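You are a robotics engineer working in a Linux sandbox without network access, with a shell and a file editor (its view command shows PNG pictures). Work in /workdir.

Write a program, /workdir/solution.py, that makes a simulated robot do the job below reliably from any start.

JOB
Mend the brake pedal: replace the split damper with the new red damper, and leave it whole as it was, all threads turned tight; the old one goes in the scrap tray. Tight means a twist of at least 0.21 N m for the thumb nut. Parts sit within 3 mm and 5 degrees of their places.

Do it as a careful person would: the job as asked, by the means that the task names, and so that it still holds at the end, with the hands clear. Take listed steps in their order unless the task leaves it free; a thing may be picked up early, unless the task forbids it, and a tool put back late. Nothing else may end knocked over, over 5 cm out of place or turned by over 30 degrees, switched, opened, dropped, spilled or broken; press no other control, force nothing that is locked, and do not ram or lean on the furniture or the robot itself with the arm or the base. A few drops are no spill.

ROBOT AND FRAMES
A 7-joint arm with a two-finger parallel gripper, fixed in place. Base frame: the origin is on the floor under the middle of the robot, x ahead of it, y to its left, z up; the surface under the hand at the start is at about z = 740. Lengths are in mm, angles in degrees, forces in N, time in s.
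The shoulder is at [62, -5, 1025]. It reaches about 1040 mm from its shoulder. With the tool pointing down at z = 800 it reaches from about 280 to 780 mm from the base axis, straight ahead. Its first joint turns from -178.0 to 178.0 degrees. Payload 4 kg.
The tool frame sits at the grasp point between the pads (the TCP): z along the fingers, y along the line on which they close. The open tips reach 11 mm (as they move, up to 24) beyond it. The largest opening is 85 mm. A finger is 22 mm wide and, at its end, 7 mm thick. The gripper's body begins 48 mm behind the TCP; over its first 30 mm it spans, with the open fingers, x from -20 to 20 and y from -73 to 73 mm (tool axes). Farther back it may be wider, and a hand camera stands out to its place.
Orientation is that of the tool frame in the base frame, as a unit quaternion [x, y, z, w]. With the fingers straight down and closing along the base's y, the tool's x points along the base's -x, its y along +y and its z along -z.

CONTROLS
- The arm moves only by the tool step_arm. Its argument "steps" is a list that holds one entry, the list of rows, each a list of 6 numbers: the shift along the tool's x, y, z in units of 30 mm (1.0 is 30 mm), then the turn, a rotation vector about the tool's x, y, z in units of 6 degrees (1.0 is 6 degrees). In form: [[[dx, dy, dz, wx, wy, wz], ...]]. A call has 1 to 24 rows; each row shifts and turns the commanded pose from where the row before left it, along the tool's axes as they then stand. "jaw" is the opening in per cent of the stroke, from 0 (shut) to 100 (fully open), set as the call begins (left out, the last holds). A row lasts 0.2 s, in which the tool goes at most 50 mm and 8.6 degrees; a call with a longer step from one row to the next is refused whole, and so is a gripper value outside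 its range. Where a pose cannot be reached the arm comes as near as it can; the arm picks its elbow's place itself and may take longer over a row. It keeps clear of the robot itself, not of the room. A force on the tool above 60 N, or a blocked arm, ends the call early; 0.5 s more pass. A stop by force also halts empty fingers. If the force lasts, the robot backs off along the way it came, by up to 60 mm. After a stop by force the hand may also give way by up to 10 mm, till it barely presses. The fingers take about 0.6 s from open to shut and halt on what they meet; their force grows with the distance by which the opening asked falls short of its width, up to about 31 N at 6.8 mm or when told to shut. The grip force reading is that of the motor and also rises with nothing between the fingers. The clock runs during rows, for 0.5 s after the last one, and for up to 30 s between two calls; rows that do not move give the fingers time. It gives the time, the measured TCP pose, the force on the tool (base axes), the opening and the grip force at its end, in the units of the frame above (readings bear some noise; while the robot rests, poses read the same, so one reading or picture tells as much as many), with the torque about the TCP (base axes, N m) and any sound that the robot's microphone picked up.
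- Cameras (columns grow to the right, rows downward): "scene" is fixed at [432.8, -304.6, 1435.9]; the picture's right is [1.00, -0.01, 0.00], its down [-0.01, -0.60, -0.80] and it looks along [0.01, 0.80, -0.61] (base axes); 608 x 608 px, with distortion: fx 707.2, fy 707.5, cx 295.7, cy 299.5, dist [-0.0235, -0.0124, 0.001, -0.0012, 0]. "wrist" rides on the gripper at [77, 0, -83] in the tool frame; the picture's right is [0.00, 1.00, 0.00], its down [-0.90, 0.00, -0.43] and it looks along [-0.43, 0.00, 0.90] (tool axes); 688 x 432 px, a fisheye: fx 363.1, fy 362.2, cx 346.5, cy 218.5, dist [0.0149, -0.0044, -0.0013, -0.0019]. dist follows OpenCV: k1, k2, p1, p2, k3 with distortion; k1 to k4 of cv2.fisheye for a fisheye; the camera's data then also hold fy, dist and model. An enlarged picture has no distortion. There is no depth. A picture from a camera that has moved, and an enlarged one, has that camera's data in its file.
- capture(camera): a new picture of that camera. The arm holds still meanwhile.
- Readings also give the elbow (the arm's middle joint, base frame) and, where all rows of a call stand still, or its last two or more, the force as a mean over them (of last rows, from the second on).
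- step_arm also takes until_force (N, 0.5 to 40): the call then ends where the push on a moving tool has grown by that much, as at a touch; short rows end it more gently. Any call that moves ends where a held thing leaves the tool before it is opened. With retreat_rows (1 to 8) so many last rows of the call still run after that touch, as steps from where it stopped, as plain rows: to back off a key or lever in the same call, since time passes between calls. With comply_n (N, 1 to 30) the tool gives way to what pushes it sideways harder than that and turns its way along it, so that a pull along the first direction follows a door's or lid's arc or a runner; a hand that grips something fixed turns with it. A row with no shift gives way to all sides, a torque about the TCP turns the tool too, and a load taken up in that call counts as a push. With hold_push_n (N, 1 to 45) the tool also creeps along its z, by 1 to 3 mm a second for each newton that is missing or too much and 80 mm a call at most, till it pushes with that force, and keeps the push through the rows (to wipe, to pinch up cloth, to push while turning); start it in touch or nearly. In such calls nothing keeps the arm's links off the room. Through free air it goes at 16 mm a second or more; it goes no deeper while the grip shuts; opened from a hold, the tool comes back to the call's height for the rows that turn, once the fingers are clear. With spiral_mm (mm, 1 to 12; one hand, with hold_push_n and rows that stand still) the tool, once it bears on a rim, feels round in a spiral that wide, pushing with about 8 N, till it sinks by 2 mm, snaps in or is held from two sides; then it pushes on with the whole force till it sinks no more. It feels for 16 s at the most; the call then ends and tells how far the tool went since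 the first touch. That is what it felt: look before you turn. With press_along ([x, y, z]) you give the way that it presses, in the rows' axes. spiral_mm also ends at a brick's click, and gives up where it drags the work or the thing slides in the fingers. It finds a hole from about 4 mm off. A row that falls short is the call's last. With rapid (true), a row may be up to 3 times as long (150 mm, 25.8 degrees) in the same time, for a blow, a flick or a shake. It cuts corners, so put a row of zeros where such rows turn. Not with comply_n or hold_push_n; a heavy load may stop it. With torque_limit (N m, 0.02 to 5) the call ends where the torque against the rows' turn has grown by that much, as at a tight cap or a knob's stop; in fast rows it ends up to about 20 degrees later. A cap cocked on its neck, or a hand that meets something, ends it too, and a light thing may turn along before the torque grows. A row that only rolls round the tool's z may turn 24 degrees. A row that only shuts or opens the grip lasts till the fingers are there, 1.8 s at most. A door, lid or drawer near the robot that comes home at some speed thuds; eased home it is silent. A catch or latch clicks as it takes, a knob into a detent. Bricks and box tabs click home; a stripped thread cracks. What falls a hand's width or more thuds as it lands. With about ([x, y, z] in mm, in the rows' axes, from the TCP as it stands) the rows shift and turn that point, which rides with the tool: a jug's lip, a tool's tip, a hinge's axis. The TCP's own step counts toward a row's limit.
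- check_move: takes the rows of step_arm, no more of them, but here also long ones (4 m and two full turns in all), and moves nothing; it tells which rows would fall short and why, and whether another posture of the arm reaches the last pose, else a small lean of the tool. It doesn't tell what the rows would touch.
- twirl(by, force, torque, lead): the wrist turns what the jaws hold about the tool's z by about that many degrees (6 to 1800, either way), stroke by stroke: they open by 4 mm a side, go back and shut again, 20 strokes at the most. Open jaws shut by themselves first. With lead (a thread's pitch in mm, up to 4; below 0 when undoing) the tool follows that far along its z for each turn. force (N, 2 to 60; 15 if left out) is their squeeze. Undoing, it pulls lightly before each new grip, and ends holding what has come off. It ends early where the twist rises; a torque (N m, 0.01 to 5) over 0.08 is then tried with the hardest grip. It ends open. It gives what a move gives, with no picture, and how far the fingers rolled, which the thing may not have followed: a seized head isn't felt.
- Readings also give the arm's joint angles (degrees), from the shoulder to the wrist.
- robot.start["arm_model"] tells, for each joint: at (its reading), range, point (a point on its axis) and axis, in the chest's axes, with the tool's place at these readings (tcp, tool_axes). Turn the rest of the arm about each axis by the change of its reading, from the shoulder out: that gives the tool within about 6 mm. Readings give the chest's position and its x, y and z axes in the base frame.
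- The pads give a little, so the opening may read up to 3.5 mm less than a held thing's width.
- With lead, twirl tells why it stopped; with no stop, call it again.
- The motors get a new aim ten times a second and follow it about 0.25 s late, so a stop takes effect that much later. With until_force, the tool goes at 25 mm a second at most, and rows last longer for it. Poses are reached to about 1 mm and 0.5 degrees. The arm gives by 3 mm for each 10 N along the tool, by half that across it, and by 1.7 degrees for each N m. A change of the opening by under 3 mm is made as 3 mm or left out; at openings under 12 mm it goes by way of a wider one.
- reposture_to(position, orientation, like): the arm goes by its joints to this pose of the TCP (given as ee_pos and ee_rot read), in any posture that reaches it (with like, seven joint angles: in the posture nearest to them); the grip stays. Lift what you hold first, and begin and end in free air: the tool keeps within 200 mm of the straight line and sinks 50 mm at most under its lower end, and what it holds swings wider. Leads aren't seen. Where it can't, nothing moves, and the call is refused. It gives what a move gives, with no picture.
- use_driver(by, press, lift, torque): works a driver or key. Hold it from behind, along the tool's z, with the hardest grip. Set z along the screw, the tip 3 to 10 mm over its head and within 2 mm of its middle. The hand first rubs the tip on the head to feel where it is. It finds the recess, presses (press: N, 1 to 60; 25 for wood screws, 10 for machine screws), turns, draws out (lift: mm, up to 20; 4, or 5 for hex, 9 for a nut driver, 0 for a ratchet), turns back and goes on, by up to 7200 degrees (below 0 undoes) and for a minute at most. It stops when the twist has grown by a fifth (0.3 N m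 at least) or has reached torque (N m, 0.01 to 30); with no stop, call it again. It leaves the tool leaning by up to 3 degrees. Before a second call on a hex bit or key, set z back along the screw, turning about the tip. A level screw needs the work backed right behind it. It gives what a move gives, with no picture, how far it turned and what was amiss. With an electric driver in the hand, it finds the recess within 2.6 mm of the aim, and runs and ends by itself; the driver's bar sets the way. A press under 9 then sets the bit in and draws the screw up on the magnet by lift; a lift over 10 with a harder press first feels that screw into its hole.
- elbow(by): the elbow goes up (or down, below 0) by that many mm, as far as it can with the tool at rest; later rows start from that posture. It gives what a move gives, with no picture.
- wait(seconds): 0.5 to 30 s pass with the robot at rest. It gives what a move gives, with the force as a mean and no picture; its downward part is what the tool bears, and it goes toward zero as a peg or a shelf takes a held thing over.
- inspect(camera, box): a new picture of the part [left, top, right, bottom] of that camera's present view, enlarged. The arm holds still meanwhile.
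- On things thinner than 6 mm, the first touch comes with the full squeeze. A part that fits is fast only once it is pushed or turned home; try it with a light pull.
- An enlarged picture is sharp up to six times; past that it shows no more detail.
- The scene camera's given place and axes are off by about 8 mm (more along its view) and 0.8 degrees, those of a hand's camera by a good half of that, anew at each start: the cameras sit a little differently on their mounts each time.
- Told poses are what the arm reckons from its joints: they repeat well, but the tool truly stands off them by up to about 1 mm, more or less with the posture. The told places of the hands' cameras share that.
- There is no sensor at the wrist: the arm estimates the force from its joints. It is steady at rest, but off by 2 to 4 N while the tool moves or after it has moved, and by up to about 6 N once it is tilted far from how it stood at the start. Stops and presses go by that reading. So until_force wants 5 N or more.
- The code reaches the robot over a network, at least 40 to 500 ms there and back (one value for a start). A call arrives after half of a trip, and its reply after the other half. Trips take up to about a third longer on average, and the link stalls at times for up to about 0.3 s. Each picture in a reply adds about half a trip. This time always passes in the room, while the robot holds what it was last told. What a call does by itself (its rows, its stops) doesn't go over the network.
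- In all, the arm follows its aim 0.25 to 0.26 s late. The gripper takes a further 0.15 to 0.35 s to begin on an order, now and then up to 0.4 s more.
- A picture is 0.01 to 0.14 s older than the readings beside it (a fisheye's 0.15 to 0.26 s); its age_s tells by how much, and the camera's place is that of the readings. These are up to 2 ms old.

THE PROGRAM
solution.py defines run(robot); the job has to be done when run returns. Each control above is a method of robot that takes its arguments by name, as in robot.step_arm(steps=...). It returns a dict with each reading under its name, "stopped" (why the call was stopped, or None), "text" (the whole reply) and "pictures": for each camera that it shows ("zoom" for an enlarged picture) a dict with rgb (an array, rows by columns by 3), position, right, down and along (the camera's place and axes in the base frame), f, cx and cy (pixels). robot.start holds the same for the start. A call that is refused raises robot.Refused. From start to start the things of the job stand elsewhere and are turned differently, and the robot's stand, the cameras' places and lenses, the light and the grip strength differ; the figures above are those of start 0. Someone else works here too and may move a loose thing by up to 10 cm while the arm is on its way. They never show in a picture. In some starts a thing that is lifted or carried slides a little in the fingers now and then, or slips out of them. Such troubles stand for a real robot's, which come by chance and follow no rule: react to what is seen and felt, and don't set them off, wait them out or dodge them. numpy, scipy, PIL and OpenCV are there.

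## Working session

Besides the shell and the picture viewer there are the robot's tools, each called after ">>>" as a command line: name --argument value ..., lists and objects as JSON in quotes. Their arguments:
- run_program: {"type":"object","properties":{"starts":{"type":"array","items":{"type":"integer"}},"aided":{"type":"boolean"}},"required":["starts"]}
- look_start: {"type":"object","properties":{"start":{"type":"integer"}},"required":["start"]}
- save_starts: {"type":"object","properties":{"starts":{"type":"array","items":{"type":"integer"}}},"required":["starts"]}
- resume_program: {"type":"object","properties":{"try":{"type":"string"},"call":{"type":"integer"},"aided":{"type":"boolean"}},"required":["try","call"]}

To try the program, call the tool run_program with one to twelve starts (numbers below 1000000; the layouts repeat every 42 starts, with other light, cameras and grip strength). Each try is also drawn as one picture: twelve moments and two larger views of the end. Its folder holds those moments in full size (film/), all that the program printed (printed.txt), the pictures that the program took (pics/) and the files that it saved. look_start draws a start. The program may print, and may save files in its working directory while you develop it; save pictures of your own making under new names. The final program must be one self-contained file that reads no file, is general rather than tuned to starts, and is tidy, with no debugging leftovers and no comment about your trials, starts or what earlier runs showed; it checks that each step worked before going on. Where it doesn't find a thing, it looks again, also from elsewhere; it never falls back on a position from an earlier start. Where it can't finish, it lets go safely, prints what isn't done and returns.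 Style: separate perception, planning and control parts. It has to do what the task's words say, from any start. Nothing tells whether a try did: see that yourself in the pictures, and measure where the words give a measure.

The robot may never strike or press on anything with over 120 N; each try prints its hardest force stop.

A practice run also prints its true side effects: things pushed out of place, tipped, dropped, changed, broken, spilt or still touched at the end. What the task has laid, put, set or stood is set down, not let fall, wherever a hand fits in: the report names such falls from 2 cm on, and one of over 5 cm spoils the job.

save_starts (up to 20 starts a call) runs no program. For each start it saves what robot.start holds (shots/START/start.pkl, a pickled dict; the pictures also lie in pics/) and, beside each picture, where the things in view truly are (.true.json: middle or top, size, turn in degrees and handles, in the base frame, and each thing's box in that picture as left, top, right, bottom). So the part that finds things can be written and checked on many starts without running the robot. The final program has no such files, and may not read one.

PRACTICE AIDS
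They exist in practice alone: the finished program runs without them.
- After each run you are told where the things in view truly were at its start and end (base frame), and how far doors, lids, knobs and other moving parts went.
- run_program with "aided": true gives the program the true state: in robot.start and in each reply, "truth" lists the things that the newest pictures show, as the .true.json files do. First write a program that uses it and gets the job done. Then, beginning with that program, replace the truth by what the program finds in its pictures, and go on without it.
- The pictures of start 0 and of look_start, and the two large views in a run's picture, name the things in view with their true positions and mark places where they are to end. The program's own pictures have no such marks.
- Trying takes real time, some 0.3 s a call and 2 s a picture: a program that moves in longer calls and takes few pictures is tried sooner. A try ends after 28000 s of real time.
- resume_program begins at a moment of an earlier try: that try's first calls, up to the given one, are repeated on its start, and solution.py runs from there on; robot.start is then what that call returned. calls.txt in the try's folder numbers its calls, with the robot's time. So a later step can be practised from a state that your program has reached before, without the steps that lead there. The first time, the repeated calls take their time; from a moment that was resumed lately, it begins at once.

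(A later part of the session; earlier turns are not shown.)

```bash
cd /workdir && cat dev/lg.sh && cat dev/show.py && bash dev/lg.sh 031_start40 85 125 | cut -c1-260
```

```text
#!/bin/bash
# lg.sh RUN from to : log lines by call number
awk -v a=$2 -v b=$3 '{n=$1+0; if(n>0)c=n} c>=a&&c<=b' /workdir/runs/$1/log.txt | grep -v "travel\|parking_pose\|is_bare\|, 130.00 ->" | sed 's/| pos/|/; s/ q \[.*//' | cut -c1-150
"show.py RUN a b : calls a..b, briefly"
import json,sys
d=sys.argv[1]; a,b=int(sys.argv[2]),int(sys.argv[3])
for l in list(open(f'/workdir/runs/{d}/rec.jsonl'))[a:b+1]:
    r=json.loads(l)
    if r['call'] in('capture','inspect'): print(r['n'],r['call']); continue
    kw={k:(round(v,1) if isinstance(v,float) else v) for k,v in r['kw'].items() if k not in('position','orientation','like')}
    print(r['n'],r['call'][:6],*kw.values(),r.get('ee_pos'),'w',r['gripper_width'],'gf',r['grasp_force'],'F',[round(x) for x in r['ft_force']],'q',[round(x) for x in r['joint angles']],(r.get('stopped') or '')[:70],r.get('sound') or '')
87    find_rod_tip  -> [248.41, 630.45, 901.0] 
89   feel_to 873.33, 7.00, 5.00 -> False | [254.8, 623.2, 872.3] w 49.1 gf 0.2 F [0, 0, 0]
91   grip  -> True | [255.0, 623.4, 872.8] w 27.6 gf 39.9 F [0, 0, 1]
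92   feel_to 950.00, 9.00, 5.00 -> False | [254.9, 623.3, 950.3] w 26.5 gf 40.0 F [0, 0, -2]
92 > set_down P[328.6, 517.3, 769.3] sw65 t40 t=379
   ROUTE (P[276.2, 597.7, 950.0] sw65 t40, P[328.6, 517.3, 825.0] sw65 t40, P[328.6, 517.3, 789.3] sw65 t40)
96    find_held  -> (coil spring[326.6, 526.4, 777.2], 0.41) 
96   check_hold  -> False 
97    feel_to 765.33, 6.00, 1.50 -> True | [328.8, 517.1, 790.5] w 26.5 gf 40.0 F [1, -1, 1]
98    feel_to 765.33, 9.00, 1.50 -> True | [328.8, 517.4, 790.5] w 26.5 gf 40.0 F [0, -1, 0]
98   lower_to 769.33 -> 21.17 | [328.8, 517.4, 790.5] w 26.5 gf 40.0 F [0, -1, 0]
Trying again: something is in the way of the coil spring.
99> find_room  t=394
   ROUTE (P[381.5, 437.3, 950.0] sw74 t40)
101> set_down P[328.8, 517.3, 769.3] sw65 t40 t=396
   ROUTE (P[328.8, 517.3, 825.0] sw65 t40, P[328.8, 517.3, 789.3] sw65 t40)
104   find_held  -> (coil spring[326.4, 527.4, 776.9], 0.40) 
104  check_hold  -> False 
105   feel_to 765.33, 6.00, 1.50 -> True | [328.8, 517.3, 790.2] w 26.5 gf 39.5 F [0, -1, -1]
106   feel_to 765.33, 9.00, 1.50 -> True | [329.0, 517.4, 790.2] w 26.5 gf 39.6 F [1, 0, -1]
106  lower_to 769.33 -> 20.87 | [329.0, 517.4, 790.2] w 26.5 gf 39.6 F [1, 0, -1]
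Trying again: something is in the way of the coil spring.
107> find_room  t=409
   ROUTE (P[381.5, 437.3, 950.0] sw74 t40)
109> set_down P[328.8, 517.3, 769.3] sw65 t40 t=412
   ROUTE (P[328.8, 517.3, 825.0] sw65 t40, P[328.8, 517.3, 789.3] sw65 t40)
112   find_held  -> (coil spring[326.3, 526.4, 776.9], 0.41) 
112  check_hold  -> False 
113   feel_to 765.33, 6.00, 1.50 -> True | [329.3, 517.2, 790.4] w 26.5 gf 39.7 F [0, 0, 0]
114   feel_to 765.33, 9.00, 1.50 -> True | [329.3, 517.3, 790.4] w 26.5 gf 40.3 F [0, 1, -1]
114  lower_to 769.33 -> 21.07 | [329.3, 517.3, 790.4] w 26.5 gf 40.3 F [0, 1, -1]
Trying again: something is in the way of the coil spring.
115> find_room  t=424
   ROUTE (P[381.5, 437.3, 950.0] sw74 t40)
117> set_down P[328.8, 517.3, 769.3] sw65 t40 t=427
   ROUTE (P[328.8, 517.3, 825.0] sw65 t40, P[328.8, 517.3, 789.3] sw65 t40)
120   find_held  -> (coil spring[326.3, 527.1, 776.9], 0.40) 
120  check_hold  -> False 
121   feel_to 765.33, 6.00, 1.50 -> True | [328.6, 517.2, 790.3] w 26.5 gf 39.8 F [0, -2, 1]
122   feel_to 765.33, 9.00, 1.50 -> True | [328.8, 517.2, 790.3] w 26.5 gf 39.5 F [1, -1, 0]
122  lower_to 769.33 -> 20.97 | [328.8, 517.2, 790.3] w 26.5 gf 39.5 F [1, -1, 0]
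Trying again: something is in the way of the coil spring.
123> find_room  t=440
   ROUTE (P[381.5, 437.3, 950.0] sw74 t40)
125> set_down P[328.8, 517.3, 769.3] sw65 t40 t=442
   ROUTE (P[328.8, 517.3, 825.0] sw65 t40, P[328.8, 517.3, 789.3] sw65 t40)
```

View /workdir/runs/031_start40/film.png

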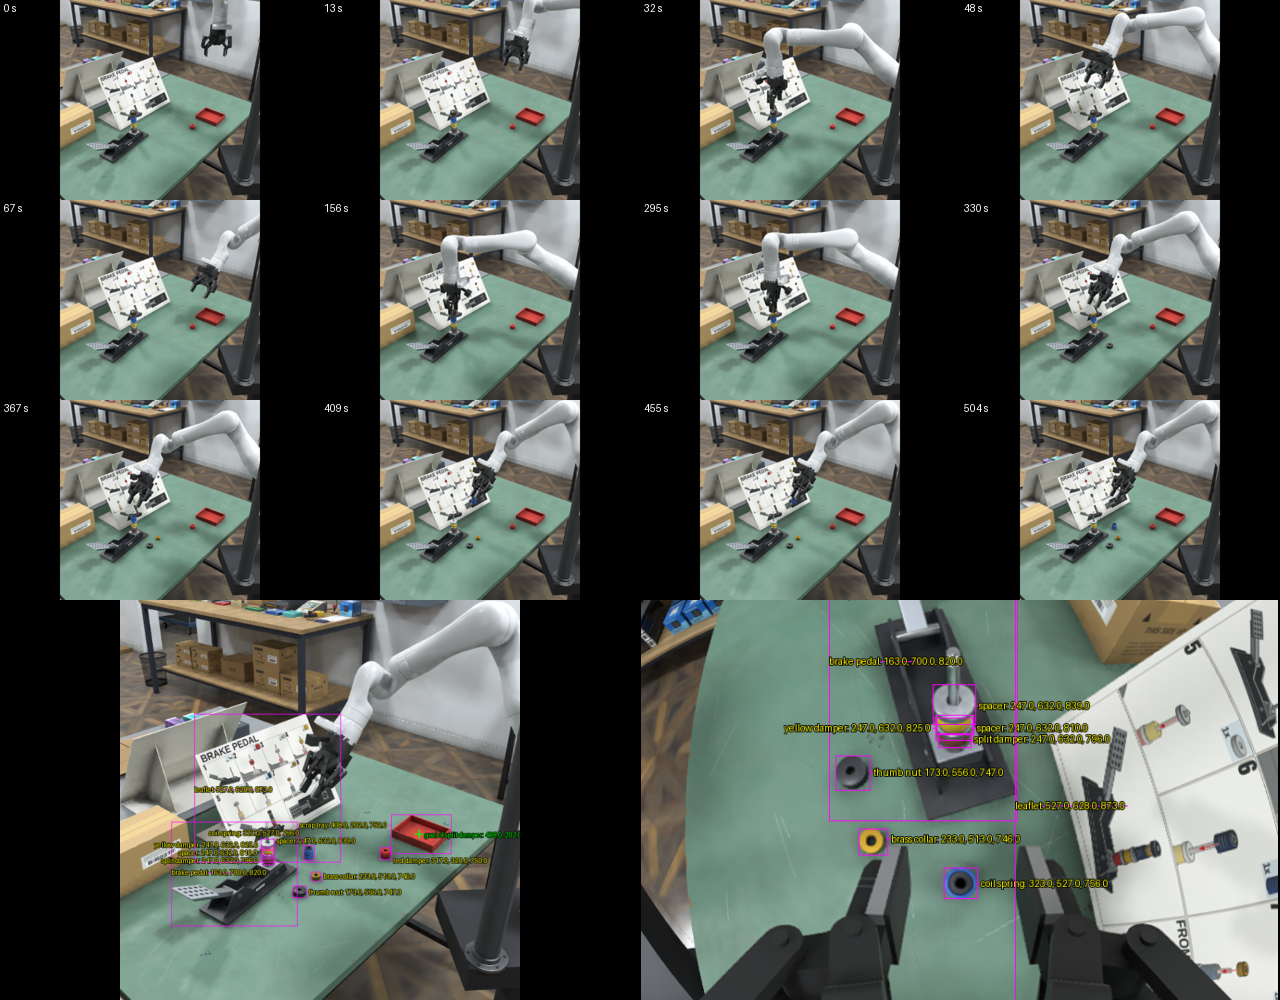

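```bash
cd /workdir && cat src/f_control.py
```

```text
# ======================================================================================
# Control
# ======================================================================================

ROW_SHIFT, ROW_TURN, ROWS_PER_CALL = 30.0, 6.0, 24
STILL_ROW = [0.0] * 6
SLOW, BRISK = 1.5, 5.0           # row lengths for moves that may end in a touch


class Unfinished(Exception):
    """The job cannot be taken any further."""


class Setback(Exception):
    """A step has gone wrong, and may be tried again."""


class Arm:
    """Moves the arm by poses, works the gripper and takes the hand camera's pictures.

    Rows start from the commanded pose, which no reading gives. So the arm keeps its own
    account of it, the aim, and draws that toward the measured pose after free moves."""

    def __init__(self, robot, bench):
        self.robot, self.bench = robot, bench
        self.reading = robot.start
        self.mount = np.zeros(6)
        self.hold = None
        self._aim_at_measured()

    @property
    def position(self):
        return np.array(self.reading["ee_pos"], float)

    @property
    def axes(self):
        return Rotation.from_quat(self.reading["ee_rot"]).as_matrix()

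    @property
    def opening(self):
        return float(self.reading["gripper_width"])

    @property
    def grip_force(self):
        return float(self.reading["grasp_force"])

    @property
    def measured_pose(self):
        return pose_at(self.position, self.pose.heading, self.pose.tilt, self.pose.swing)

    def _aim_at_measured(self):
        self.aim_position, self.aim_axes = self.position, self.axes
        x, y, z = self.aim_axes.T
        ahead = unit(np.cross(UP, y))
        joints = self.reading["joint angles"]
        swing = joints[0] - joints[2] - joints[4] + joints[6] - azimuth_of(self.position)
        self.pose = pose_at(self.position, azimuth_of(ahead),
                            np.degrees(np.arctan2(z @ ahead, x @ ahead)),
                            np.clip(swing, -120.0, 120.0))

    def _blend_aim(self):
        self.aim_position = self.aim_position + 0.5 * (self.position - self.aim_position)
        miss = Rotation.from_matrix(self.aim_axes.T @ self.axes).as_rotvec()
        self.aim_axes = self.aim_axes @ Rotation.from_rotvec(0.3 * miss).as_matrix()

    def _call(self, control, **arguments):
        try:
            self.reading = control(**arguments)
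        except self.robot.Refused as refusal:
            self._aim_at_measured()
            raise Setback(f"a move was refused ({refusal})") from refusal
        return self.reading["stopped"] or ""

    def _step(self, rows, **options):
        stop = self._call(self.robot.step_arm, steps=[rows], **options)
        if self.hold and "left the tool" in stop:
            self._aim_at_measured()
            self.give_up_hold()
        return stop

    def _row_to(self, pose):
        """The row that takes the aim to the pose; the aim moves on."""
        shift = (pose.position - self.aim_position) @ self.aim_axes
        turn = Rotation.from_matrix(self.aim_axes.T @ pose.axes).as_rotvec(degrees=True)
        self.aim_position, self.aim_axes, self.pose = pose.position, pose.axes, pose
        return [*map(float, shift / ROW_SHIFT), *map(float, turn / ROW_TURN)]

    def _follow(self, path, **options):
        """Runs along the poses; gives why it stopped short, if it did."""
        for first in range(0, len(path), ROWS_PER_CALL):
            leg = path[first:first + ROWS_PER_CALL]
            stop = self._step([self._row_to(pose) for pose in leg], **options)
            if stop:
                return stop
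            if np.linalg.norm(self.position - leg[-1].position) > 8.0:
                return "the arm fell short"
        return ""

    def move(self, goal, opening=None):
        """Moves through free air, starting and ending softly; gives whether it arrived."""
        start = self.pose
        fine = [start.toward(goal, share) for share in np.linspace(0.0, 1.0, 9)]
        length = sum(np.linalg.norm(b.position - a.position) for a, b in zip(fine, fine[1:]))
        turn = np.hypot(goal.heading - start.heading, goal.tilt - start.tilt)
        stride = 16.0 if self.hold else 28.0
        shares = np.linspace(0.0, 1.0, 3 + int(max(length / stride, turn / 5.2)))[1:]
        path = [start.toward(goal, share) for share in shares ** 2 * (3 - 2 * shares)]
        options = {} if opening is None else {"jaw": jaw_setting(opening)}
        if self._follow(path + [goal], **options):
            self._aim_at_measured()
            return False
        self._blend_aim()
        return True

    def feel_to(self, z, force, row_length):
        """Moves straight up or down to that height, unless the push on the tool grows by
        the force first; gives whether it did."""
        start = self.pose
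        count = 1 + int(abs(z - start.position[2]) / row_length)
        heights = np.linspace(start.position[2], z, count + 1)[1:]
        stop = self._follow([start.at_height(h) for h in heights], until_force=force)
        if "row's line" in stop:
            self.pose = start.at_height(self.position[2])
            self.aim_position = self.pose.position
        elif stop:
            self._aim_at_measured()
        return bool(stop)

    def lower_to(self, z):
        """Lowers the hand until what it holds bears on something, which it should at that
        height; gives how far above the height it ends."""
        if self.pose.position[2] > z + 20.0:
            self.feel_to(z + 15.0, 8.0, BRISK)
        for force in (6.0, 9.0):
            self.feel_to(z - 4.0, force, SLOW)
            if self.position[2] < z + 2.0:
                break
        if self.pose.position[2] < self.position[2] - 1.0:
            self.move(self.pose.at_height(self.position[2]))
        return self.position[2] - z

    def rise(self):
        if self.pose.position[2] < TRAVEL_Z - 1.0 and not self.move(self.pose.at_height(TRAVEL_Z)):
            raise Setback("the arm could not be raised")

    def travel(self, goal, opening=None):
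        """Goes to the goal by a clear way; the opening is taken up meanwhile."""
        for pose in plan_route(self.bench, self.pose, goal, self.hold):
            if not self.move(pose, opening):
                self.rise()
                self.reposture(survey_view(azimuth_of(self.position)))
                raise Setback("the arm was held up on its way")

    def reposture(self, goal):
        """Goes to the goal by its joints, into the posture with the elbow up."""
        self._call(self.robot.reposture_to, position=goal.position.tolist(),
                   orientation=Rotation.from_matrix(goal.axes).as_quat().tolist(),
                   like=[azimuth_of(goal.position), 25.0, 0.0, 65.0, -20.0, 90.0, float(goal.swing)])
        self._aim_at_measured()

    def unfold(self, goal):
        """Like reposture, by way of a stretched arm if the mast is in the way."""
        with suppress(Setback):
            return self.reposture(goal)
        for place in (self.reading["elbow"], goal.position):
            self.reposture(stretched_pose(azimuth_of(place - SHOULDER)))
        self.reposture(goal)

    def raise_elbow(self):
        if abs(self.reading["joint angles"][2]) > 30.0:
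            self._call(self.robot.elbow, by=300.0)
            self._aim_at_measured()

    def set_opening(self, opening):
        self._step([STILL_ROW], jaw=jaw_setting(opening))
        self._step([STILL_ROW])

    def grip(self, hold):
        """Closes on a part, on rubber only so far that it stays round; gives whether the
        fingers have stopped at the part's width."""
        for opening in (hold.width - 1.7, hold.width - 2.5) if hold.part.rubber else (0.0,):
            self.set_opening(opening)
            if -3.2 < self.opening - hold.width < 2.2 and self.grip_force > 1.5:
                self.hold = hold
                return True
            self.set_opening(hold.width + 7.0)
        return False

    def release(self, opening):
        self.hold = None
        self.set_opening(opening)

    def give_up_hold(self):
        """Takes note that the held part has slipped out, and that it fell about here."""
        hold = self.hold
        self.bench.loose[hold.part] = standing(hold.part, at_height(self.position, TABLE_Z))
        self.release(hold.width + 7.0)
        raise Setback(f"the {hold.part.name} slipped out of the fingers")

    def twirl(self, by, torque):
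        """Turns the nut under the fingers; gives how far, and why it stopped."""
        stop = self._call(self.robot.twirl, by=by, force=20.0, torque=torque,
                          lead=float(np.copysign(THREAD_PITCH, by)))
        self._aim_at_measured()
        return abs(self.reading["fingers rolled"]), stop

    def look(self):
        """A picture from the hand camera, with the fingers left out."""
        picture = Picture(self.robot.capture(camera="wrist")["pictures"]["wrist"], self.mount)
        for piece in finger_pieces(min(self.opening, FULL_OPENING)):
            picture.hide(self.position + piece @ self.axes.T)
        return picture

    def look_closer(self, picture, place, reach):
        """An enlarged picture of what lies within reach of a place in the present one."""
        size = np.array(picture.free.shape[::-1])
        half = min(reach / picture.camera.pixel_size(place), size.min() / 2)
        middle = np.clip(picture.camera.project(place), half, size - half)
        box = [int(edge) for edge in (*(middle - half), *(middle + half))]
        return Picture(self.robot.inspect(camera="wrist", box=box)["pictures"]["zoom"], self.mount)


def jaw_setting(opening):
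    """The gripper's order, in per cent, for an opening in mm."""
    return float(np.clip(100.0 * (opening - 0.3) / FULL_OPENING, 0.0, 100.0))
```

```bash
cd /workdir && python dev/show.py 031_start40 88 106 | cut -c1-260; python dev/show.py 031_start40 146 157 | cut -c1-260; ls runs/031_start40/pics | tail -30 | tr '\n' ' '
```

```text
88 step_a 16 7.0 [254.8, 623.2, 872.3] w 49.1 gf 0.2 F [0, 0, 0] q [49, 52, -13, 74, -38, 52, 101]  
89 step_a 1 0.0 [255.0, 623.4, 872.8] w 27.6 gf 39.7 F [0, 0, 0] q [48, 52, -13, 74, -38, 52, 101]  
90 step_a 1 [255.0, 623.4, 872.8] w 27.6 gf 39.9 F [0, 0, 1] q [48, 52, -13, 74, -38, 52, 101]  
91 step_a 16 9.0 [254.9, 623.3, 950.3] w 26.5 gf 40.0 F [0, 0, -2] q [49, 46, -12, 70, -35, 59, 94]  
92 step_a 5 [276.1, 597.4, 949.9] w 26.5 gf 39.9 F [0, 0, 1] q [46, 44, -11, 74, -37, 59, 96]  
93 step_a 12 [328.0, 517.6, 825.0] w 26.5 gf 39.5 F [0, 1, 1] q [34, 50, -15, 91, -45, 42, 116]  
94 step_a 5 [328.7, 517.3, 790.5] w 26.5 gf 40.2 F [0, -1, 2] q [33, 54, -16, 92, -46, 38, 119]  
95 capture
96 step_a 17 6.0 [328.8, 517.1, 790.5] w 26.5 gf 40.0 F [1, -1, 1] q [33, 54, -16, 92, -46, 38, 119] stopped in row 4: the force on the tool changed by as much as was aske 
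97 step_a 17 9.0 [328.8, 517.4, 790.5] w 26.5 gf 40.0 F [0, -1, 0] q [33, 54, -16, 92, -46, 38, 119] stopped in row 5: the force on the tool changed by as much as was aske 
98 step_a 12 [329.4, 517.0, 949.8] w 26.5 gf 40.0 F [2, 0, -2] q [35, 38, -12, 86, -40, 55, 102]  
99 step_a 9 [381.3, 437.2, 950.3] w 26.5 gf 39.8 F [1, 0, -1] q [25, 37, -12, 87, -38, 62, 109]  
100 capture
101 step_a 12 [328.8, 517.3, 824.3] w 26.5 gf 39.7 F [2, 1, -1] q [33, 50, -16, 92, -44, 41, 115]  
102 step_a 5 [328.8, 517.8, 790.2] w 26.5 gf 39.8 F [0, 0, 0] q [33, 54, -16, 92, -46, 38, 119]  
103 capture
104 step_a 17 6.0 [328.8, 517.3, 790.2] w 26.5 gf 39.5 F [0, -1, -1] q [33, 54, -16, 92, -46, 38, 119] stopped in row 4: the force on the tool changed by as much as was aske 
105 step_a 17 9.0 [329.0, 517.4, 790.2] w 26.5 gf 39.6 F [1, 0, -1] q [33, 54, -16, 92, -46, 38, 119] stopped in row 5: the force on the tool changed by as much as was aske 
106 step_a 12 [329.2, 517.5, 949.9] w 26.5 gf 40.0 F [2, -2, -2] q [36, 38, -12, 86, -40, 55, 102]  
146 step_a 12 [328.4, 517.1, 949.9] w 26.5 gf 39.4 F [0, 1, -1] q [35, 38, -12, 86, -40, 55, 102]  
147 step_a 9 [381.5, 437.5, 950.1] w 26.5 gf 40.3 F [0, 0, -2] q [24, 37, -12, 88, -38, 61, 109]  
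148 capture
149 step_a 12 [328.3, 516.8, 824.8] w 26.5 gf 40.0 F [1, -2, 0] q [33, 50, -16, 92, -44, 41, 114]  
150 step_a 5 [328.9, 517.5, 790.0] w 26.5 gf 40.0 F [0, 0, 3] q [33, 54, -16, 92, -46, 38, 118]  
151 capture
152 step_a 17 6.0 [328.9, 517.2, 790.0] w 26.5 gf 40.0 F [1, -1, 2] q [33, 54, -16, 92, -45, 38, 118] stopped in row 4: the force on the tool changed by as much as was aske 
153 step_a 17 9.0 [329.0, 517.2, 790.0] w 26.5 gf 39.8 F [1, 0, 0] q [33, 54, -17, 92, -45, 38, 118] stopped in row 5: the force on the tool changed by as much as was aske 
154 step_a 11 6.0 [329.1, 517.3, 790.1] w 26.5 gf 39.7 F [2, -1, 0] q [33, 54, -17, 92, -45, 38, 118] stopped in row 2: the force on the tool changed by as much as was aske 
155 step_a 1 46.1 [329.1, 517.3, 790.0] w 39.6 gf 0.0 F [2, -1, 0] q [33, 54, -17, 92, -45, 38, 118]  
156 step_a 1 [329.1, 517.3, 790.1] w 39.6 gf 0.0 F [2, -1, 0] q [33, 54, -17, 92, -45, 38, 118]  
157 step_a 8 [328.6, 517.3, 950.3] w 39.6 gf 0.1 F [-1, 1, -2] q [35, 38, -13, 86, -39, 55, 102]  
112_wrist.json 112_wrist.png 117_wrist.json 117_wrist.png 120_wrist.json 120_wrist.png 126_wrist.json 126_wrist.png 129_wrist.json 129_wrist.png 134_wrist.json 134_wrist.png 138_wrist.json 138_wrist.png 143_wrist.json 143_wrist.png 146_wrist.json 146_wrist.png 152_wrist.json 152_wrist.png 155_wrist.json 155_wrist.png 160_wrist.json 160_wrist.png 163_wrist.json 163_wrist.png 169_wrist.json 169_wrist.png 172_wrist.json 172_wrist.png 
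```

```bash
cd /workdir && cat src/e_planning.py
```

```text
# ======================================================================================
# Planning
# ======================================================================================

SHOULDER = np.array([60.0, 0.0, 1025.0])
UPPER_ARM, FOREARM = 421.0, 314.0
MAST_AZIMUTH = 125.0             # of the mast on the robot's stand, seen from the shoulder
TRAVEL_Z = ROD_TIP_Z + 49.0      # TCP height at which hand and part pass over the pedal
CARRY_Z = TABLE_Z + 85.0         # the same for the tray and the loose parts
RING_TILT = 40.0                 # lets the rod pass the palm, and the camera see down the bore
HOVER = 70.0                     # height above a grip from which it is aimed


def within_reach(pose):
    """Whether the arm, with its elbow about upward, takes this pose with room to spare in
    its joints, its upper arm leaning forward and its wrist not stretched straight."""
    wrist = pose.to_room(WRIST_IN_TOOL) - SHOULDER
    span = np.linalg.norm(wrist)
    if not 265.0 < span < UPPER_ARM + FOREARM - 4.0 or azimuth_of(wrist) > MAST_AZIMUTH - 22.0:
        return False
    outward = wrist / span
    upward = unit(UP - outward[2] * outward)
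    along = (UPPER_ARM ** 2 - FOREARM ** 2 + span ** 2) / (2 * span)
    swivels = direction(np.array([0.0, -25.0, 25.0]))[:, :2] @ [upward, np.cross(outward, upward)]
    elbows = along * outward + np.sqrt(UPPER_ARM ** 2 - along ** 2) * swivels
    forearms = unit(wrist - elbows)
    _, jaw_line, fingers = pose.axes.T
    bend = np.degrees(np.arccos(forearms[0] @ fingers))
    rolls = np.degrees(np.arccos(unit(np.cross(fingers, forearms)) @ jaw_line))
    return (elbows[0] @ direction(azimuth_of(wrist)) > 0.0 and 14.0 < bend < 112.0
            and rolls.min() < 163.0 and abs(pose.swing) + abs(pose.tilt) < 165.0)


def is_workable(pose):
    """Whether the hand can come straight down to the pose from travel height."""
    return within_reach(pose) and within_reach(pose.at_height(TRAVEL_Z))


def easy_heading(place):
    """The heading that keeps a tilted hand clear of the robot's body and its wrist bent."""
    return azimuth_of(place) + np.interp(level_distance(place), (350.0, 520.0), (95.0, 65.0))


def awkwardness(place, heading, tilt):
    """By how many degrees a heading departs from the easy one or from its mirror image."""
    swing = nearest_turn(heading + (180.0 if tilt < 0 else 0.0) - azimuth_of(place), 0.0)
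    return abs(abs(swing) - easy_heading(place) + azimuth_of(place)) + (25.0 if swing < 0 else 0.0)


def handy_headings(place, tilt):
    headings = easy_heading(place) + np.arange(-180.0, 180.0, 15.0)
    return sorted(headings, key=lambda heading: awkwardness(place, heading, tilt))[:9]


def survey_view(azimuth):
    """A view straight down from high up, with the picture's long side across the table."""
    azimuth = min(azimuth, MAST_AZIMUTH - 15.0)
    return pose_placing(CAMERA_IN_TOOL, 500.0 * direction(azimuth) + (TABLE_Z + 450.0) * UP,
                        azimuth + 80.0, 25.0)


def survey_views(facing):
    """Views that together cover the table; the first four cover most."""
    return [survey_view(facing + turn) for turn in (-40, -15, 10, 35, 60, 22, -3, -28, -65)]


def stretched_pose(azimuth):
    """A pose with the arm stretched upward, in which the hand passes over the mast."""
    return Pose(SHOULDER + 390.0 * direction(azimuth) + 790.0 * UP, 0.0, 105.0)


def calibration_views(tip):
    """Views of the rod's tip from several sides, heights and places in the picture."""
    outward = azimuth_of(tip)
    upright = [Pose(tip + turned(offset, outward), swing, 0.0)
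               for swing, offset in ((-80, (-15, 0, 50)), (0, (-15, 0, 50)), (0, (-70, 60, 90)),
                                     (90, (-70, -45, 70)), (90, (-15, 0, 50)))]
    tilted = [pose_placing(CAMERA_IN_TOOL, tip + height * UP, easy_heading(tip), RING_TILT)
              for height in (260.0, 165.0)]
    return [pose for pose in upright + tilted if within_reach(pose)]


@dataclass(frozen=True, eq=False)
class Hold:
    """How a part sits between the fingers: the ring in the tool frame, its width between
    the pads, and the tilt of the hand at which it is to be set down."""
    ring: Ring
    width: float
    resting_tilt: float

    @property
    def part(self):
        return self.ring.part

    def ring_at(self, pose):
        return Ring(self.part, pose.to_room(self.ring.centre), pose.axes @ self.ring.axis)

    def resting_on(self, foot, heading):
        """The pose at which the part rests with its foot on that place."""
        at_origin = self.ring_at(Pose(np.zeros(3), heading, self.resting_tilt))
        return pose_at(foot - at_origin.foot, heading, self.resting_tilt)

    def found_at(self, centre, pose):
        """This hold, with the part where it was seen at that pose, midway between the pads."""
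        in_tool = (centre - pose.position) @ pose.axes * (1.0, 0.0, 1.0)
        return replace(self, ring=replace(self.ring, centre=in_tool))


@dataclass(frozen=True, eq=False)
class Grip:
    """A way to take a part: the pose, the opening to come down with, and the hold."""
    pose: Pose
    opening: float
    hold: Hold

    @property
    def suits_rod(self):
        return (self.hold.ring_at(self.pose).upright
                and self.pose.tilt == rod_tilt(self.hold.part))


def rod_tilt(part):
    return 0.0 if part is NUT else RING_TILT


def make_grip(ring, heading, tilt, overhang=0.0, spare=22.0):
    """The grip on a ring that keeps the pads just off what it rests on. Upright fingers
    may stand off its middle by the overhang. A lying ring taken with a tilt is held so
    that it stands once the hand has tipped by 90 degrees."""
    part, axes = ring.part, tool_axes(heading, tilt)
    by_its_ends = abs(ring.axis @ axes[:, 1]) > 0.7
    width = part.height if by_its_ends else part.diameter
    side = -1.0 if tilt < 0 else 1.0
    ahead = side * direction(heading)
    low_corner = np.array([-side * PAD_HALF_WIDTH, 0.0, fingertip_reach(width)])
    slope = np.radians(abs(tilt))
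    lift = 0.13 * part.height if ring.upright else 2.0
    if tilt == 0:
        behind = PAD_HALF_WIDTH + overhang
    elif ring.upright:
        behind = min(PAD_HALF_WIDTH, min(lift, 2.5) / np.tan(slope))
    else:
        behind = 2 * PAD_HALF_WIDTH * np.cos(slope) + 2.5 - part.height / 2
    pose = pose_placing(low_corner, ring.foot - behind * ahead + lift * UP, heading, tilt)
    in_tool = Ring(part, (ring.centre - pose.position) @ axes, ring.axis @ axes)
    resting_tilt = tilt if ring.upright or tilt == 0 else tilt - side * 90.0
    return Grip(pose, width + spare, Hold(in_tool, width, resting_tilt))


class GroundMap:
    """Where bare table has been seen, on a lattice round the robot."""
    STEP, EXTENT = 5.0, 1200.0

    def __init__(self):
        ticks = np.arange(-self.EXTENT, self.EXTENT + 1, self.STEP)
        self.points = lattice(ticks, ticks, TABLE_Z).reshape(len(ticks), len(ticks), 3)
        self.seen_bare = np.zeros(self.points.shape[:2], bool)
        self.room = self.edge_gap = np.zeros(self.seen_bare.shape, np.float32)
        self.tall_gap = self.room + self.EXTENT

    def add(self, picture):
        near = level_distance(self.points, picture.camera.eye) < 700.0
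        self.seen_bare[near] |= picture.likeness("table", self.points[near]) > 0.5

    def forget(self, centre, reach):
        self.seen_bare[level_distance(self.points, centre) < reach] = False

    def digest(self, known_blocks):
        """Works out the room round each cell, and how far it is from the table's edge and
        from tall things. Whatever is large and neither bare nor known counts as tall."""
        def disc(diameter):
            return cv2.getStructuringElement(cv2.MORPH_ELLIPSE, (int(diameter / self.STEP),) * 2)

        def distance_from(cells):
            return cv2.distanceTransform(np.uint8(cells == 0), cv2.DIST_L2, 5) * self.STEP

        bare = cv2.morphologyEx(np.uint8(self.seen_bare), cv2.MORPH_CLOSE, disc(15))
        _, labels, stats, _ = cv2.connectedComponentsWithStats(
            cv2.morphologyEx(bare, cv2.MORPH_OPEN, disc(15)))
        bare = np.uint8(labels == 1 + stats[1:, cv2.CC_STAT_AREA].argmax())
        table = cv2.fillConvexPoly(np.zeros_like(bare), cv2.convexHull(cv2.findNonZero(bare)), 1)
        known = np.any([block.gap_in_plan(self.points) < 25.0 for block in known_blocks], axis=0)
        tall = cv2.morphologyEx(np.uint8((table > bare) & ~known), cv2.MORPH_OPEN, disc(45))
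        self.room = distance_from(bare == 0)
        self.edge_gap = distance_from((table == 0) & ~known)
        self.tall_gap = distance_from(tall)

    def read(self, layer, points):
        return lookup(layer, (points[..., 1::-1] + self.EXTENT) / self.STEP)


class Bench:
    """What is known of the table and the things on it."""

    def __init__(self):
        self.ground = GroundMap()
        self.pedal = None
        self.tray = None
        self.stack = [SPLIT_DAMPER, *UPPER_RINGS, NUT]      # on the rod, from the bottom up
        self.loose = {}                                     # part -> its ring, where last seen

    @property
    def rod_tip(self):
        return at_height(self.pedal.origin, ROD_TIP_Z)

    def seat(self, level):
        """The place of the foot of the part at that level of the stack."""
        return at_height(self.pedal.origin, SEAT_Z + sum(p.height for p in self.stack[:level]))

    def fixed_blocks(self):
        blocks = [self.pedal.block(*box) for box in PEDAL_BOXES]
        return blocks + [self.tray.block(*box) for box in TRAY_BOXES if self.tray]

    def blocks(self, without):
        """Everything solid but that part."""
        blocks = self.fixed_blocks() + [Block(self.rod_tip, 0.0, 0.0, 0.0, BORE_RADIUS)]
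        if self.stack:
            blocks.append(Block(self.seat(len(self.stack)), 0.0, 0.0, 0.0, 16.0))
        return blocks + [ring.block() for part, ring in self.loose.items() if part is not without]

    def move_rod_to(self, tip):
        self.pedal = replace(self.pedal, origin=at_height(tip, 0.0))

    def in_tray(self, ring):
        return self.tray.block(*TRAY_BODY).gap_in_plan(ring.centre) < -10.0

    def stands_clear(self, ring):
        return ring.upright and all(block.gap_in_plan(ring.centre) > 40.0
                                    for block in self.blocks(ring.part))

    def put_on_rod(self, part):
        self.loose.pop(part, None)
        self.stack.append(part)

    def headroom(self, pose):
        """The least gap between the open hand and the tall things."""
        points = pose.to_room(hand_points(FULL_OPENING))
        return np.maximum(self.ground.read(self.ground.tall_gap, points),
                          points[:, 2] - TALL_Z).min()

    def clearance(self, pose, opening, ring):
        """The least gap between the hand and what rises above the ring's foot."""
        points = pose.to_room(hand_points(opening))
        return min(self.headroom(pose), *(block.gap(points).min() for block in self.blocks(ring.part)
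                                          if block.top[2] > ring.foot[2] + 2.0))

    def carrying_gap(self, pose, hold):
        """The least gap between the hand or the part in it and anything else."""
        points = np.concatenate([pose.to_room(hand_points(hold.width)),
                                 hold.ring_at(pose).foot + circle(hold.part.radius, 8)])
        return min(self.headroom(pose),
                   *(block.gap(points).min() for block in self.blocks(hold.part)))

    def resting_places(self, part, centre, reach, step):
        """Lattice points near the centre on which the part might have come to rest."""
        feet = places_around(at_height(centre, TABLE_Z), reach, step)
        feet = feet[self.ground.read(self.ground.edge_gap, feet) > 0]
        feet[self.pedal.block(*PEDAL_PLATE).gap_in_plan(feet) < 0, 2] = PLATE_Z
        if self.tray:
            feet[self.tray.block(*TRAY_BODY).gap_in_plan(feet) < 0, 2] = TRAY_FLOOR_Z
        for block in self.blocks(part):
            feet = feet[(block.gap_in_plan(feet) > 4.0) | (block.top[2] < feet[:, 2] + 2.0)]
        return feet


def poses_along(route, count):
    return [a.toward(b, share) for a, b in zip(route, route[1:])
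            for share in np.linspace(0.0, 1.0, count)]


def low_route(bench, start, goal, hold):
    """A way that keeps the held part as near the table as the pedal allows, so that it
    cannot fall far; None if there is none."""
    first, last = start.at_least(CARRY_Z), goal.at_least(CARRY_Z)
    low, high = sorted((first, last), key=lambda pose: pose.position[2])
    corners = [low.toward(high, share).at_least(high.position[2]) for share in (0.75, 0.5, 0.25)]
    for route in ([first, last], *([first, corner, last] for corner in corners)):
        if all(within_reach(pose) and bench.carrying_gap(pose, hold) > 15.0
               for pose in poses_along(route, 16)):
            return route
    return None


def high_route(bench, start, goal):
    """A way above the pedal: straight across if that is clear and within reach, else
    nearer to the robot, higher up or with the hand upright."""
    first, last = start.at_least(TRAVEL_Z), goal.at_least(TRAVEL_Z)

    def detour(inward, upward, tilt_share):
        return [Pose(pose.position - inward * direction(azimuth_of(pose.position)) + upward * UP,
                     pose.swing, tilt_share * pose.tilt) for pose in (first, last)]

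    def faults(route):
        return sum(3 * (bench.headroom(pose) < 20.0) + (not within_reach(pose))
                   for pose in poses_along(route, 11)[1:-1])

    if faults([first, last]) == 0:
        return [first, last]
    detours = [[first, *detour(inward, upward, tilt_share), last] for upward in (0.0, 110.0)
               for inward in (0.0, 80.0, 160.0) for tilt_share in (1.0, 0.0)]
    return min([[first, last], *detours], key=faults)


def plan_route(bench, start, goal, hold):
    """The poses that lead to the goal; straight there if it is right above or below."""
    if (level_distance(goal.position, start.position) < 10.0
            and np.hypot(goal.swing - start.swing, goal.tilt - start.tilt) < 8.0):
        return [goal]
    route = hold and low_route(bench, start, goal, hold) or high_route(bench, start, goal)
    return [pose for pose in route if pose not in (start, goal)] + [goal]


def overhead_view(bench, place, offset=0.0, z=TRAVEL_Z):
    """A pose from which the camera looks straight down on the place, or on a point by the
    offset short of it, so that a held part doesn't hide it."""
    for height in (z, TALL_Z + 60.0):
        for heading in handy_headings(place, RING_TILT):
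            view = pose_placing(CAMERA_IN_TOOL, place - offset * direction(heading), heading,
                                RING_TILT).at_height(height)
            if within_reach(view) and bench.headroom(view) > 20.0:
                return view
    return survey_view(azimuth_of(place))


def plan_grip(bench, ring):
    """The best grip on a loose ring, or None. Best is one that suits the rod, or that
    lets a lying ring be stood up; the others only serve to fetch it into the open."""
    if ring.upright:
        headings = easy_heading(ring.centre) + np.arange(-180.0, 180.0, 6.0)
        ways = [(heading, tilt, 0.0) for heading in headings for tilt in (RING_TILT, 25.0, 12.0)]
    else:
        headings = azimuth_of(ring.axis) + np.arange(0.0, 360.0, 90.0)
        ways = [(heading, tilt, 0.0) for heading in headings[::2] for tilt in (50.0, -40.0)]
        end_on = PAD_HALF_WIDTH + ring.part.height / 2 - 7.0
        ways += [(heading, 0.0, side * end_on) for heading in headings[::2] for side in (-1, 1)]
    ways += [(heading, 0.0, overhang) for heading in headings for overhang in (-6.0, 0.0, 6.0)]

    def effort(heading, tilt, overhang, spare):
        direct = tilt == rod_tilt(ring.part) if ring.upright else tilt != 0
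        return (awkwardness(ring.centre, heading, tilt) + (0.0 if direct else 150.0)
                + 12.0 * abs(overhang) - spare)

    best, least_cost = None, np.inf
    for way in sorted(((*way, spare) for way in ways for spare in (22.0, 12.0, 7.0, 4.0)),
                      key=lambda way: effort(*way)):
        if effort(*way) > least_cost:
            break
        grip = make_grip(ring, *way)
        if is_workable(grip.pose):
            gap = bench.clearance(grip.pose, grip.opening, ring)
            cost = effort(*way) + 40.0 * max(0.0, 7.0 - min(gap, way[-1]))
            if gap > 0.5 and cost < least_cost:
                best, least_cost = grip, cost
    return best


def resting_pose(bench, hold, foot):
    """The easiest pose, or None, at which the held part rests on that place with the
    hand well clear of everything."""
    for heading in handy_headings(foot, hold.resting_tilt):
        pose = hold.resting_on(foot, heading)
        if is_workable(pose) and bench.clearance(pose, hold.width + 22.0, hold.ring_at(pose)) > 8.0:
            return pose
    return None


def rod_grip(bench, part, lift):
    """The grip on a part of the stack, higher than its place by the lift, or None."""
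    ring = standing(part, bench.seat(bench.stack.index(part)) + lift * UP)
    for heading in handy_headings(ring.centre, rod_tilt(part)):
        grip = make_grip(ring, heading, rod_tilt(part))
        if is_workable(grip.pose) and bench.clearance(grip.pose, grip.opening, ring) > 5.0:
            return grip
    return None


def scrap_pose(bench, hold):
    """The pose that sets the held part down as near the tray's middle as may be, or None."""
    feet = places_around(at_height(bench.tray.origin, TRAY_FLOOR_Z), 25.0, 12.0)
    poses = (resting_pose(bench, hold, foot)
             for foot in feet[np.argsort(level_distance(feet, bench.tray.origin))])
    return next(filter(None, poses), None)


def rod_hold(part):
    """How a part is held when it comes off the rod."""
    return make_grip(standing(part, np.zeros(3)), 0.0, rod_tilt(part)).hold


def parking_pose(bench, hold):
    """The handiest open place on the table from which the held part is easy to take again,
    and the pose that sets it down there; both None if there is none."""
    spots = places_around(at_height(bench.rod_tip, TABLE_Z), 600.0, 15.0)
    ground = bench.ground
    gaps = np.min([block.gap_in_plan(spots) for block in bench.blocks(hold.part)], axis=0)
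    edge_gaps = ground.read(ground.edge_gap, spots)
    usable = ((gaps > 48.0) & (ground.read(ground.room, spots) > 40.0) & (edge_gaps > 45.0)
              & (ground.read(ground.tall_gap, spots) > 70.0))
    costs = (level_distance(spots, bench.rod_tip) + 2.0 * np.maximum(0.0, 130.0 - edge_gaps)
             + 2.0 * np.maximum(0.0, np.abs(level_distance(spots) - 510.0) - 110.0)
             + 8.0 * np.maximum(0.0, 56.0 - gaps))
    for spot in spots[usable][np.argsort(costs[usable])]:
        ring = standing(hold.part, spot)
        grip = make_grip(ring, easy_heading(spot), rod_tilt(hold.part))
        if is_workable(grip.pose) and bench.clearance(grip.pose, grip.opening, ring) > 12.0:
            pose = resting_pose(bench, hold, spot)
            if pose:
                return spot, pose
    return None, None
```

```bash
cd /workdir && cat src/g_scout.py && grep -n "def find_held" -A32 src/d_perception.py && ls runs/031_start40/pics | grep png | tr '\n' ' '
```

```text
# ======================================================================================
# Looking for things
# ======================================================================================

SURE_BOX, FAIR_BOX = 0.82, 0.68      # scores from which a find is beyond doubt, or likely
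SURE_RING, FAIR_RING = 0.57, 0.3
STRAY = 130.0                        # how far from its last place a thing is looked for first


class Scout:
    """Takes the hand camera to where it is needed and keeps the bench up to date."""

    def __init__(self, arm, bench, scene_camera):
        self.arm, self.bench = arm, bench
        self.trims = 0
        eye, sight = np.array(scene_camera["position"]), np.array(scene_camera["along"])
        self.facing = azimuth_of(eye + sight * (TABLE_Z - eye[2]) / sight[2])

    def look_from(self, view, opening=FULL_OPENING):
        self.arm.travel(view, None if self.arm.hold else opening)
        picture = self.arm.look()
        self.bench.ground.add(picture)
        return picture

    def scan_from(self, view, opening=FULL_OPENING):
        return self.masked(self.look_from(view, opening))

    def masked(self, picture):
        """The picture, with the lever, rod and stack left out, pedal and tray marked."""
        bench = self.bench
        for top, radius in ((bench.seat(len(bench.stack)), 15.0), (bench.rod_tip, 6.0)):
            picture.hide(np.concatenate([end + circle(radius, 12) for end in (bench.seat(0), top)]),
                         margin=1)
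        for box in PEDAL_LEVER:
            picture.hide(bench.pedal.block(*box).corners())
        for block in bench.fixed_blocks():
            picture.mark_known(block.corners())
        return picture

    def update_ground(self):
        self.bench.ground.digest(self.bench.fixed_blocks())

    def survey(self):
        """Finds the pedal, calibrates the camera on it, maps the table and finds the rest."""
        arm, bench = self.arm, self.bench
        bench.ground = GroundMap()
        first_view = survey_views(self.facing)[0].raised(50.0)
        arm.move(arm.pose.at_height(first_view.position[2]), FULL_OPENING)
        arm.unfold(first_view)
        overviews = self.find_pedal(survey_views(self.facing), least_views=4)
        self.update_ground()
        close_ups = self.calibrate()
        bench.ground = GroundMap()
        for picture in overviews + close_ups:
            picture.camera = Camera(picture.camera.data, arm.mount)
            bench.ground.add(picture)
        pedal, _ = best_found(find_pedal(picture, bench.rod_tip, 150.0) for picture in overviews)
        bench.pedal = replace(bench.pedal, turn=pedal.turn)
        bench.tray, _ = best_found(find_tray(picture, picture.camera.eye, 550.0)
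                                   for picture in overviews)
        self.update_ground()
        self.locate_tray()
        red, _ = best_found(self.find(self.masked(picture), RED_DAMPER, picture.camera.eye, 550.0)
                            for picture in overviews)
        if red:
            bench.loose[RED_DAMPER] = red
        self.locate(RED_DAMPER)

    def find_pedal(self, views, least_views=1):
        """Looks from the views until the pedal is found; gives the pictures."""
        pictures, finds = [], []
        for view in views:
            pictures.append(self.look_from(view))
            finds.append(find_pedal(pictures[-1], pictures[-1].camera.eye, 550.0))
            pedal, score = best_found(finds)
            if score > SURE_BOX and len(pictures) >= least_views:
                break
        if score < FAIR_BOX:
            raise Unfinished("the pedal was not found")
        self.bench.pedal = pedal
        return pictures

    def calibrate(self):
        """Works out the camera's mount, and the rod's place, from views of the rod's tip;
        gives the pictures."""
        bench = self.bench
        pictures, sightings = [], []
        for view in calibration_views(bench.rod_tip):
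            pictures.append(self.look_from(view))
            camera, tip = pictures[-1].camera, self.find_tip(pictures[-1], 25.0)
            if tip is not None:
                sightings.append((camera.data, camera.project(tip)))
        while len(sightings) >= 4:
            mount, tip, misses = calibrate_mount(sightings, bench.rod_tip)
            if misses.max() < 2.0:
                self.arm.mount, self.trims = mount, 0
                bench.move_rod_to(tip)
                return pictures
            del sightings[misses.argmax()]
        raise Setback("the rod's tip was not seen plainly enough to calibrate the camera")

    def find_tip(self, picture, reach):
        near = self.bench.rod_tip
        return find_rod_tip(self.arm.look_closer(picture, near, reach + 8.0), near, reach)

    def sight_rod(self, view, opening=FULL_OPENING):
        """Corrects the rod's place from that view, or else from above; gives the picture.
        If the rod is not there, looks for the pedal afresh."""
        bench = self.bench
        from_above = overhead_view(bench, bench.rod_tip, 45.0 if self.arm.hold else 0.0)
        for view, reach in ((view, 8.0), (from_above, 20.0)):
            picture = self.look_from(view, opening)
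            tip = self.find_tip(picture, reach)
            if tip is not None:
                bench.move_rod_to(tip)
                return picture
        self.find_pedal([survey_view(azimuth_of(bench.rod_tip)), *survey_views(self.facing)])
        self.update_ground()
        raise Setback("the rod was not where it had been")

    def misfit(self, part, level):
        """How far from its place at that level of the stack the part seems to sit, seen
        aslant so that its height counts too; infinite if it is not there."""
        bench = self.bench
        picture = self.look_from(overhead_view(bench, bench.rod_tip, 80.0))
        tip = self.find_tip(picture, 8.0)
        expected = standing(part, at_height(bench.rod_tip if tip is None else tip,
                                            bench.seat(level)[2]))
        seen, score = refind_ring(picture, expected, 7.0)
        return level_distance(seen.centre, expected.centre) if score > FAIR_RING else np.inf

    def nut_is_down(self):
        """Whether the rod's tip shows aslant, which it doesn't while the nut sits high."""
        picture = self.look_from(overhead_view(self.bench, self.bench.rod_tip, 80.0))
        return self.find_tip(picture, 8.0) is not None

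    def check_hold(self, picture):
        """Finds the held part between the fingers; gives whether it still sits as it was
        taken, and takes over a small shift."""
        arm = self.arm
        expected = arm.hold.ring_at(arm.measured_pose)
        seen, score = find_held(picture, expected)
        if arm.opening < arm.hold.width - 4.0 or (
                seen.part.rubber and arm.grip_force < 1.5 and colour_share(picture, seen) < 0.15):
            arm.give_up_hold()
        sits_true = score > 0.55 and level_distance(seen.centre, expected.centre) < 2.5
        if sits_true:
            arm.hold = arm.hold.found_at(seen.centre, arm.measured_pose)
            self.trim_mount(seen)
        return sits_true

    def trim_mount(self, held):
        """A held part lies midway between the pads. The mean of how far it seems to lie
        to one side corrects the camera's mount."""
        self.trims += 1
        aside = (held.centre - self.arm.position) @ self.arm.axes[:, 1]
        self.arm.mount[0] -= aside / (self.trims + 1)

    def is_bare(self, spot):
        """Whether there is still room for a part and the fingers at the spot."""
        picture = self.scan_from(overhead_view(self.bench, spot, 100.0))
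        if picture.likeness("table", places_around(spot, 40.0, 4.0)).mean() > 0.95:
            return True
        self.bench.ground.forget(spot, 40.0)
        self.follow_strays(picture)
        return False

    def find(self, picture, part, centre, reach):
        step = max(1.5, 3.5 * picture.camera.pixel_size(at_height(centre, TABLE_Z)))
        return find_part(picture, part, self.bench.resting_places(part, centre, reach, step), step)

    def follow_strays(self, picture):
        """Takes note of loose things that the picture shows to have been moved."""
        bench = self.bench
        tray_corners = bench.tray.to_room(lattice((-50, 50), (-40, 40), TRAY_RIM_Z - 10.0))
        if picture.likeness("table", tray_corners).max() > 0.8:
            self.locate_tray()
        for part, ring in list(bench.loose.items()):
            if picture.likeness("table", ring.centre + circle(6.0, 6)).mean() > 0.5:
                moved, score = self.find(picture, part, ring.centre, STRAY)
                if score > SURE_RING:
                    bench.loose[part] = moved
        self.update_ground()

    def locate_tray(self):
        """Finds the tray in a view that is aimed at it, as a part view gives a false fit."""
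        bench = self.bench
        searches = iter(survey_views(self.facing))
        tray = bench.tray
        for _ in range(12):
            view = (overhead_view(bench, tray.origin, 150.0, TRAVEL_Z + 100.0) if tray
                    else next(searches, None))
            if view is None:
                break
            picture = self.scan_from(view)
            seen, score = find_tray(picture, picture.camera.eye, 550.0)
            if score > FAIR_BOX and tray and level_distance(seen.origin, tray.origin) < 15.0:
                bench.tray = seen
                self.update_ground()
                return
            tray = seen if score > FAIR_BOX else None
        raise Unfinished("the scrap tray was not found")

    def review(self):
        """Looks afresh at everything loose."""
        self.locate_tray()
        for part in list(self.bench.loose):
            self.locate(part)

    def locate(self, part):
        """A loose part as it stands or lies now, from a look straight down on it."""
        finds = [(None, 0.0)]
        for place in self.leads(part):
            picture = self.scan_from(overhead_view(self.bench, place, 20.0))
            self.follow_strays(picture)
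            finds += [self.find(picture, part, place, reach) for reach in (12.0, STRAY)]
            ring, score = best_found(finds)
            if score > SURE_RING or (score > FAIR_RING
                                     and level_distance(ring.centre, place) < 12.0):
                break
        ring, score = best_found(finds)
        if score < FAIR_RING:
            raise Unfinished(f"the {part.name} was not found")
        self.bench.loose[part] = ring
        self.update_ground()
        return ring

    def leads(self, part):
        """Places where the part may be: where it was last, then wherever a search round
        that place and over the whole table shows its like."""
        views = survey_views(self.facing)
        if part in self.bench.loose:
            last_place = self.bench.loose[part].centre
            yield last_place
            views = [overhead_view(self.bench, last_place + offset, 50.0, TRAVEL_Z + 60.0)
                     for offset in circle(STRAY, 4)] + views
        for view in views:
            picture = self.scan_from(view)
            ring, score = self.find(picture, part, picture.camera.eye, 450.0)
            if score > FAIR_RING:
                yield ring.centre


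379:def find_held(picture, ring):
380-    """The ring between the fingers, with the share of its visible outline that lies on
381-    edges. Its colour is not scored, since a bright ring mirrors the dark hand."""
382-    ring, _ = refind_ring(picture, ring, 6.0)
383-    points, strokes = ring_outline(ring.part, ring.centre, ring.axis, picture.camera.eye)
384-    visible = max(0.4, picture.sees(points[:-8]).mean())
385-    return ring, picture.edge_support(points, strokes, 1.2) / visible
386-
387-
388-def colour_share(picture, ring):
389-    """How much of the ring's top face shows its colour."""
390-    return picture.likeness(ring.part.colour, ring.top + circle(0.65 * ring.part.radius, 12)).mean()
391-
392-
393-def fit_ring(picture, ring, reach):
394-    """The ring, shifted and turned at its height to lie on the picture's edges."""
395-    def moved(values):
396-        return Ring(ring.part, ring.centre + at_height(values, 0.0), turned(ring.axis, values[2]))
397-
398-    def outline(values):
399-        trial = moved(values)
400-        return ring_outline(ring.part, trial.centre, trial.axis, picture.camera.eye)
401-
402-    return moved(fit_outline(picture, picture.shades, outline, np.zeros(3), reach))
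403-
404-
000_scene.png 000_wrist.png 005_wrist.png 007_wrist.png 010_wrist.png 012_wrist.png 016_wrist.png 017_zoom.png 020_wrist.png 021_zoom.png 023_wrist.png 024_zoom.png 027_wrist.png 028_zoom.png 030_wrist.png 031_zoom.png 034_wrist.png 035_zoom.png 037_wrist.png 038_zoom.png 042_wrist.png 045_wrist.png 047_wrist.png 050_wrist.png 051_zoom.png 066_wrist.png 074_wrist.png 076_wrist.png 079_wrist.png 080_zoom.png 090_wrist.png 096_wrist.png 098_wrist.png 101_wrist.png 102_zoom.png 112_wrist.png 117_wrist.png 120_wrist.png 126_wrist.png 129_wrist.png 134_wrist.png 138_wrist.png 143_wrist.png 146_wrist.png 152_wrist.png 155_wrist.png 160_wrist.png 163_wrist.png 169_wrist.png 172_wrist.png 
```

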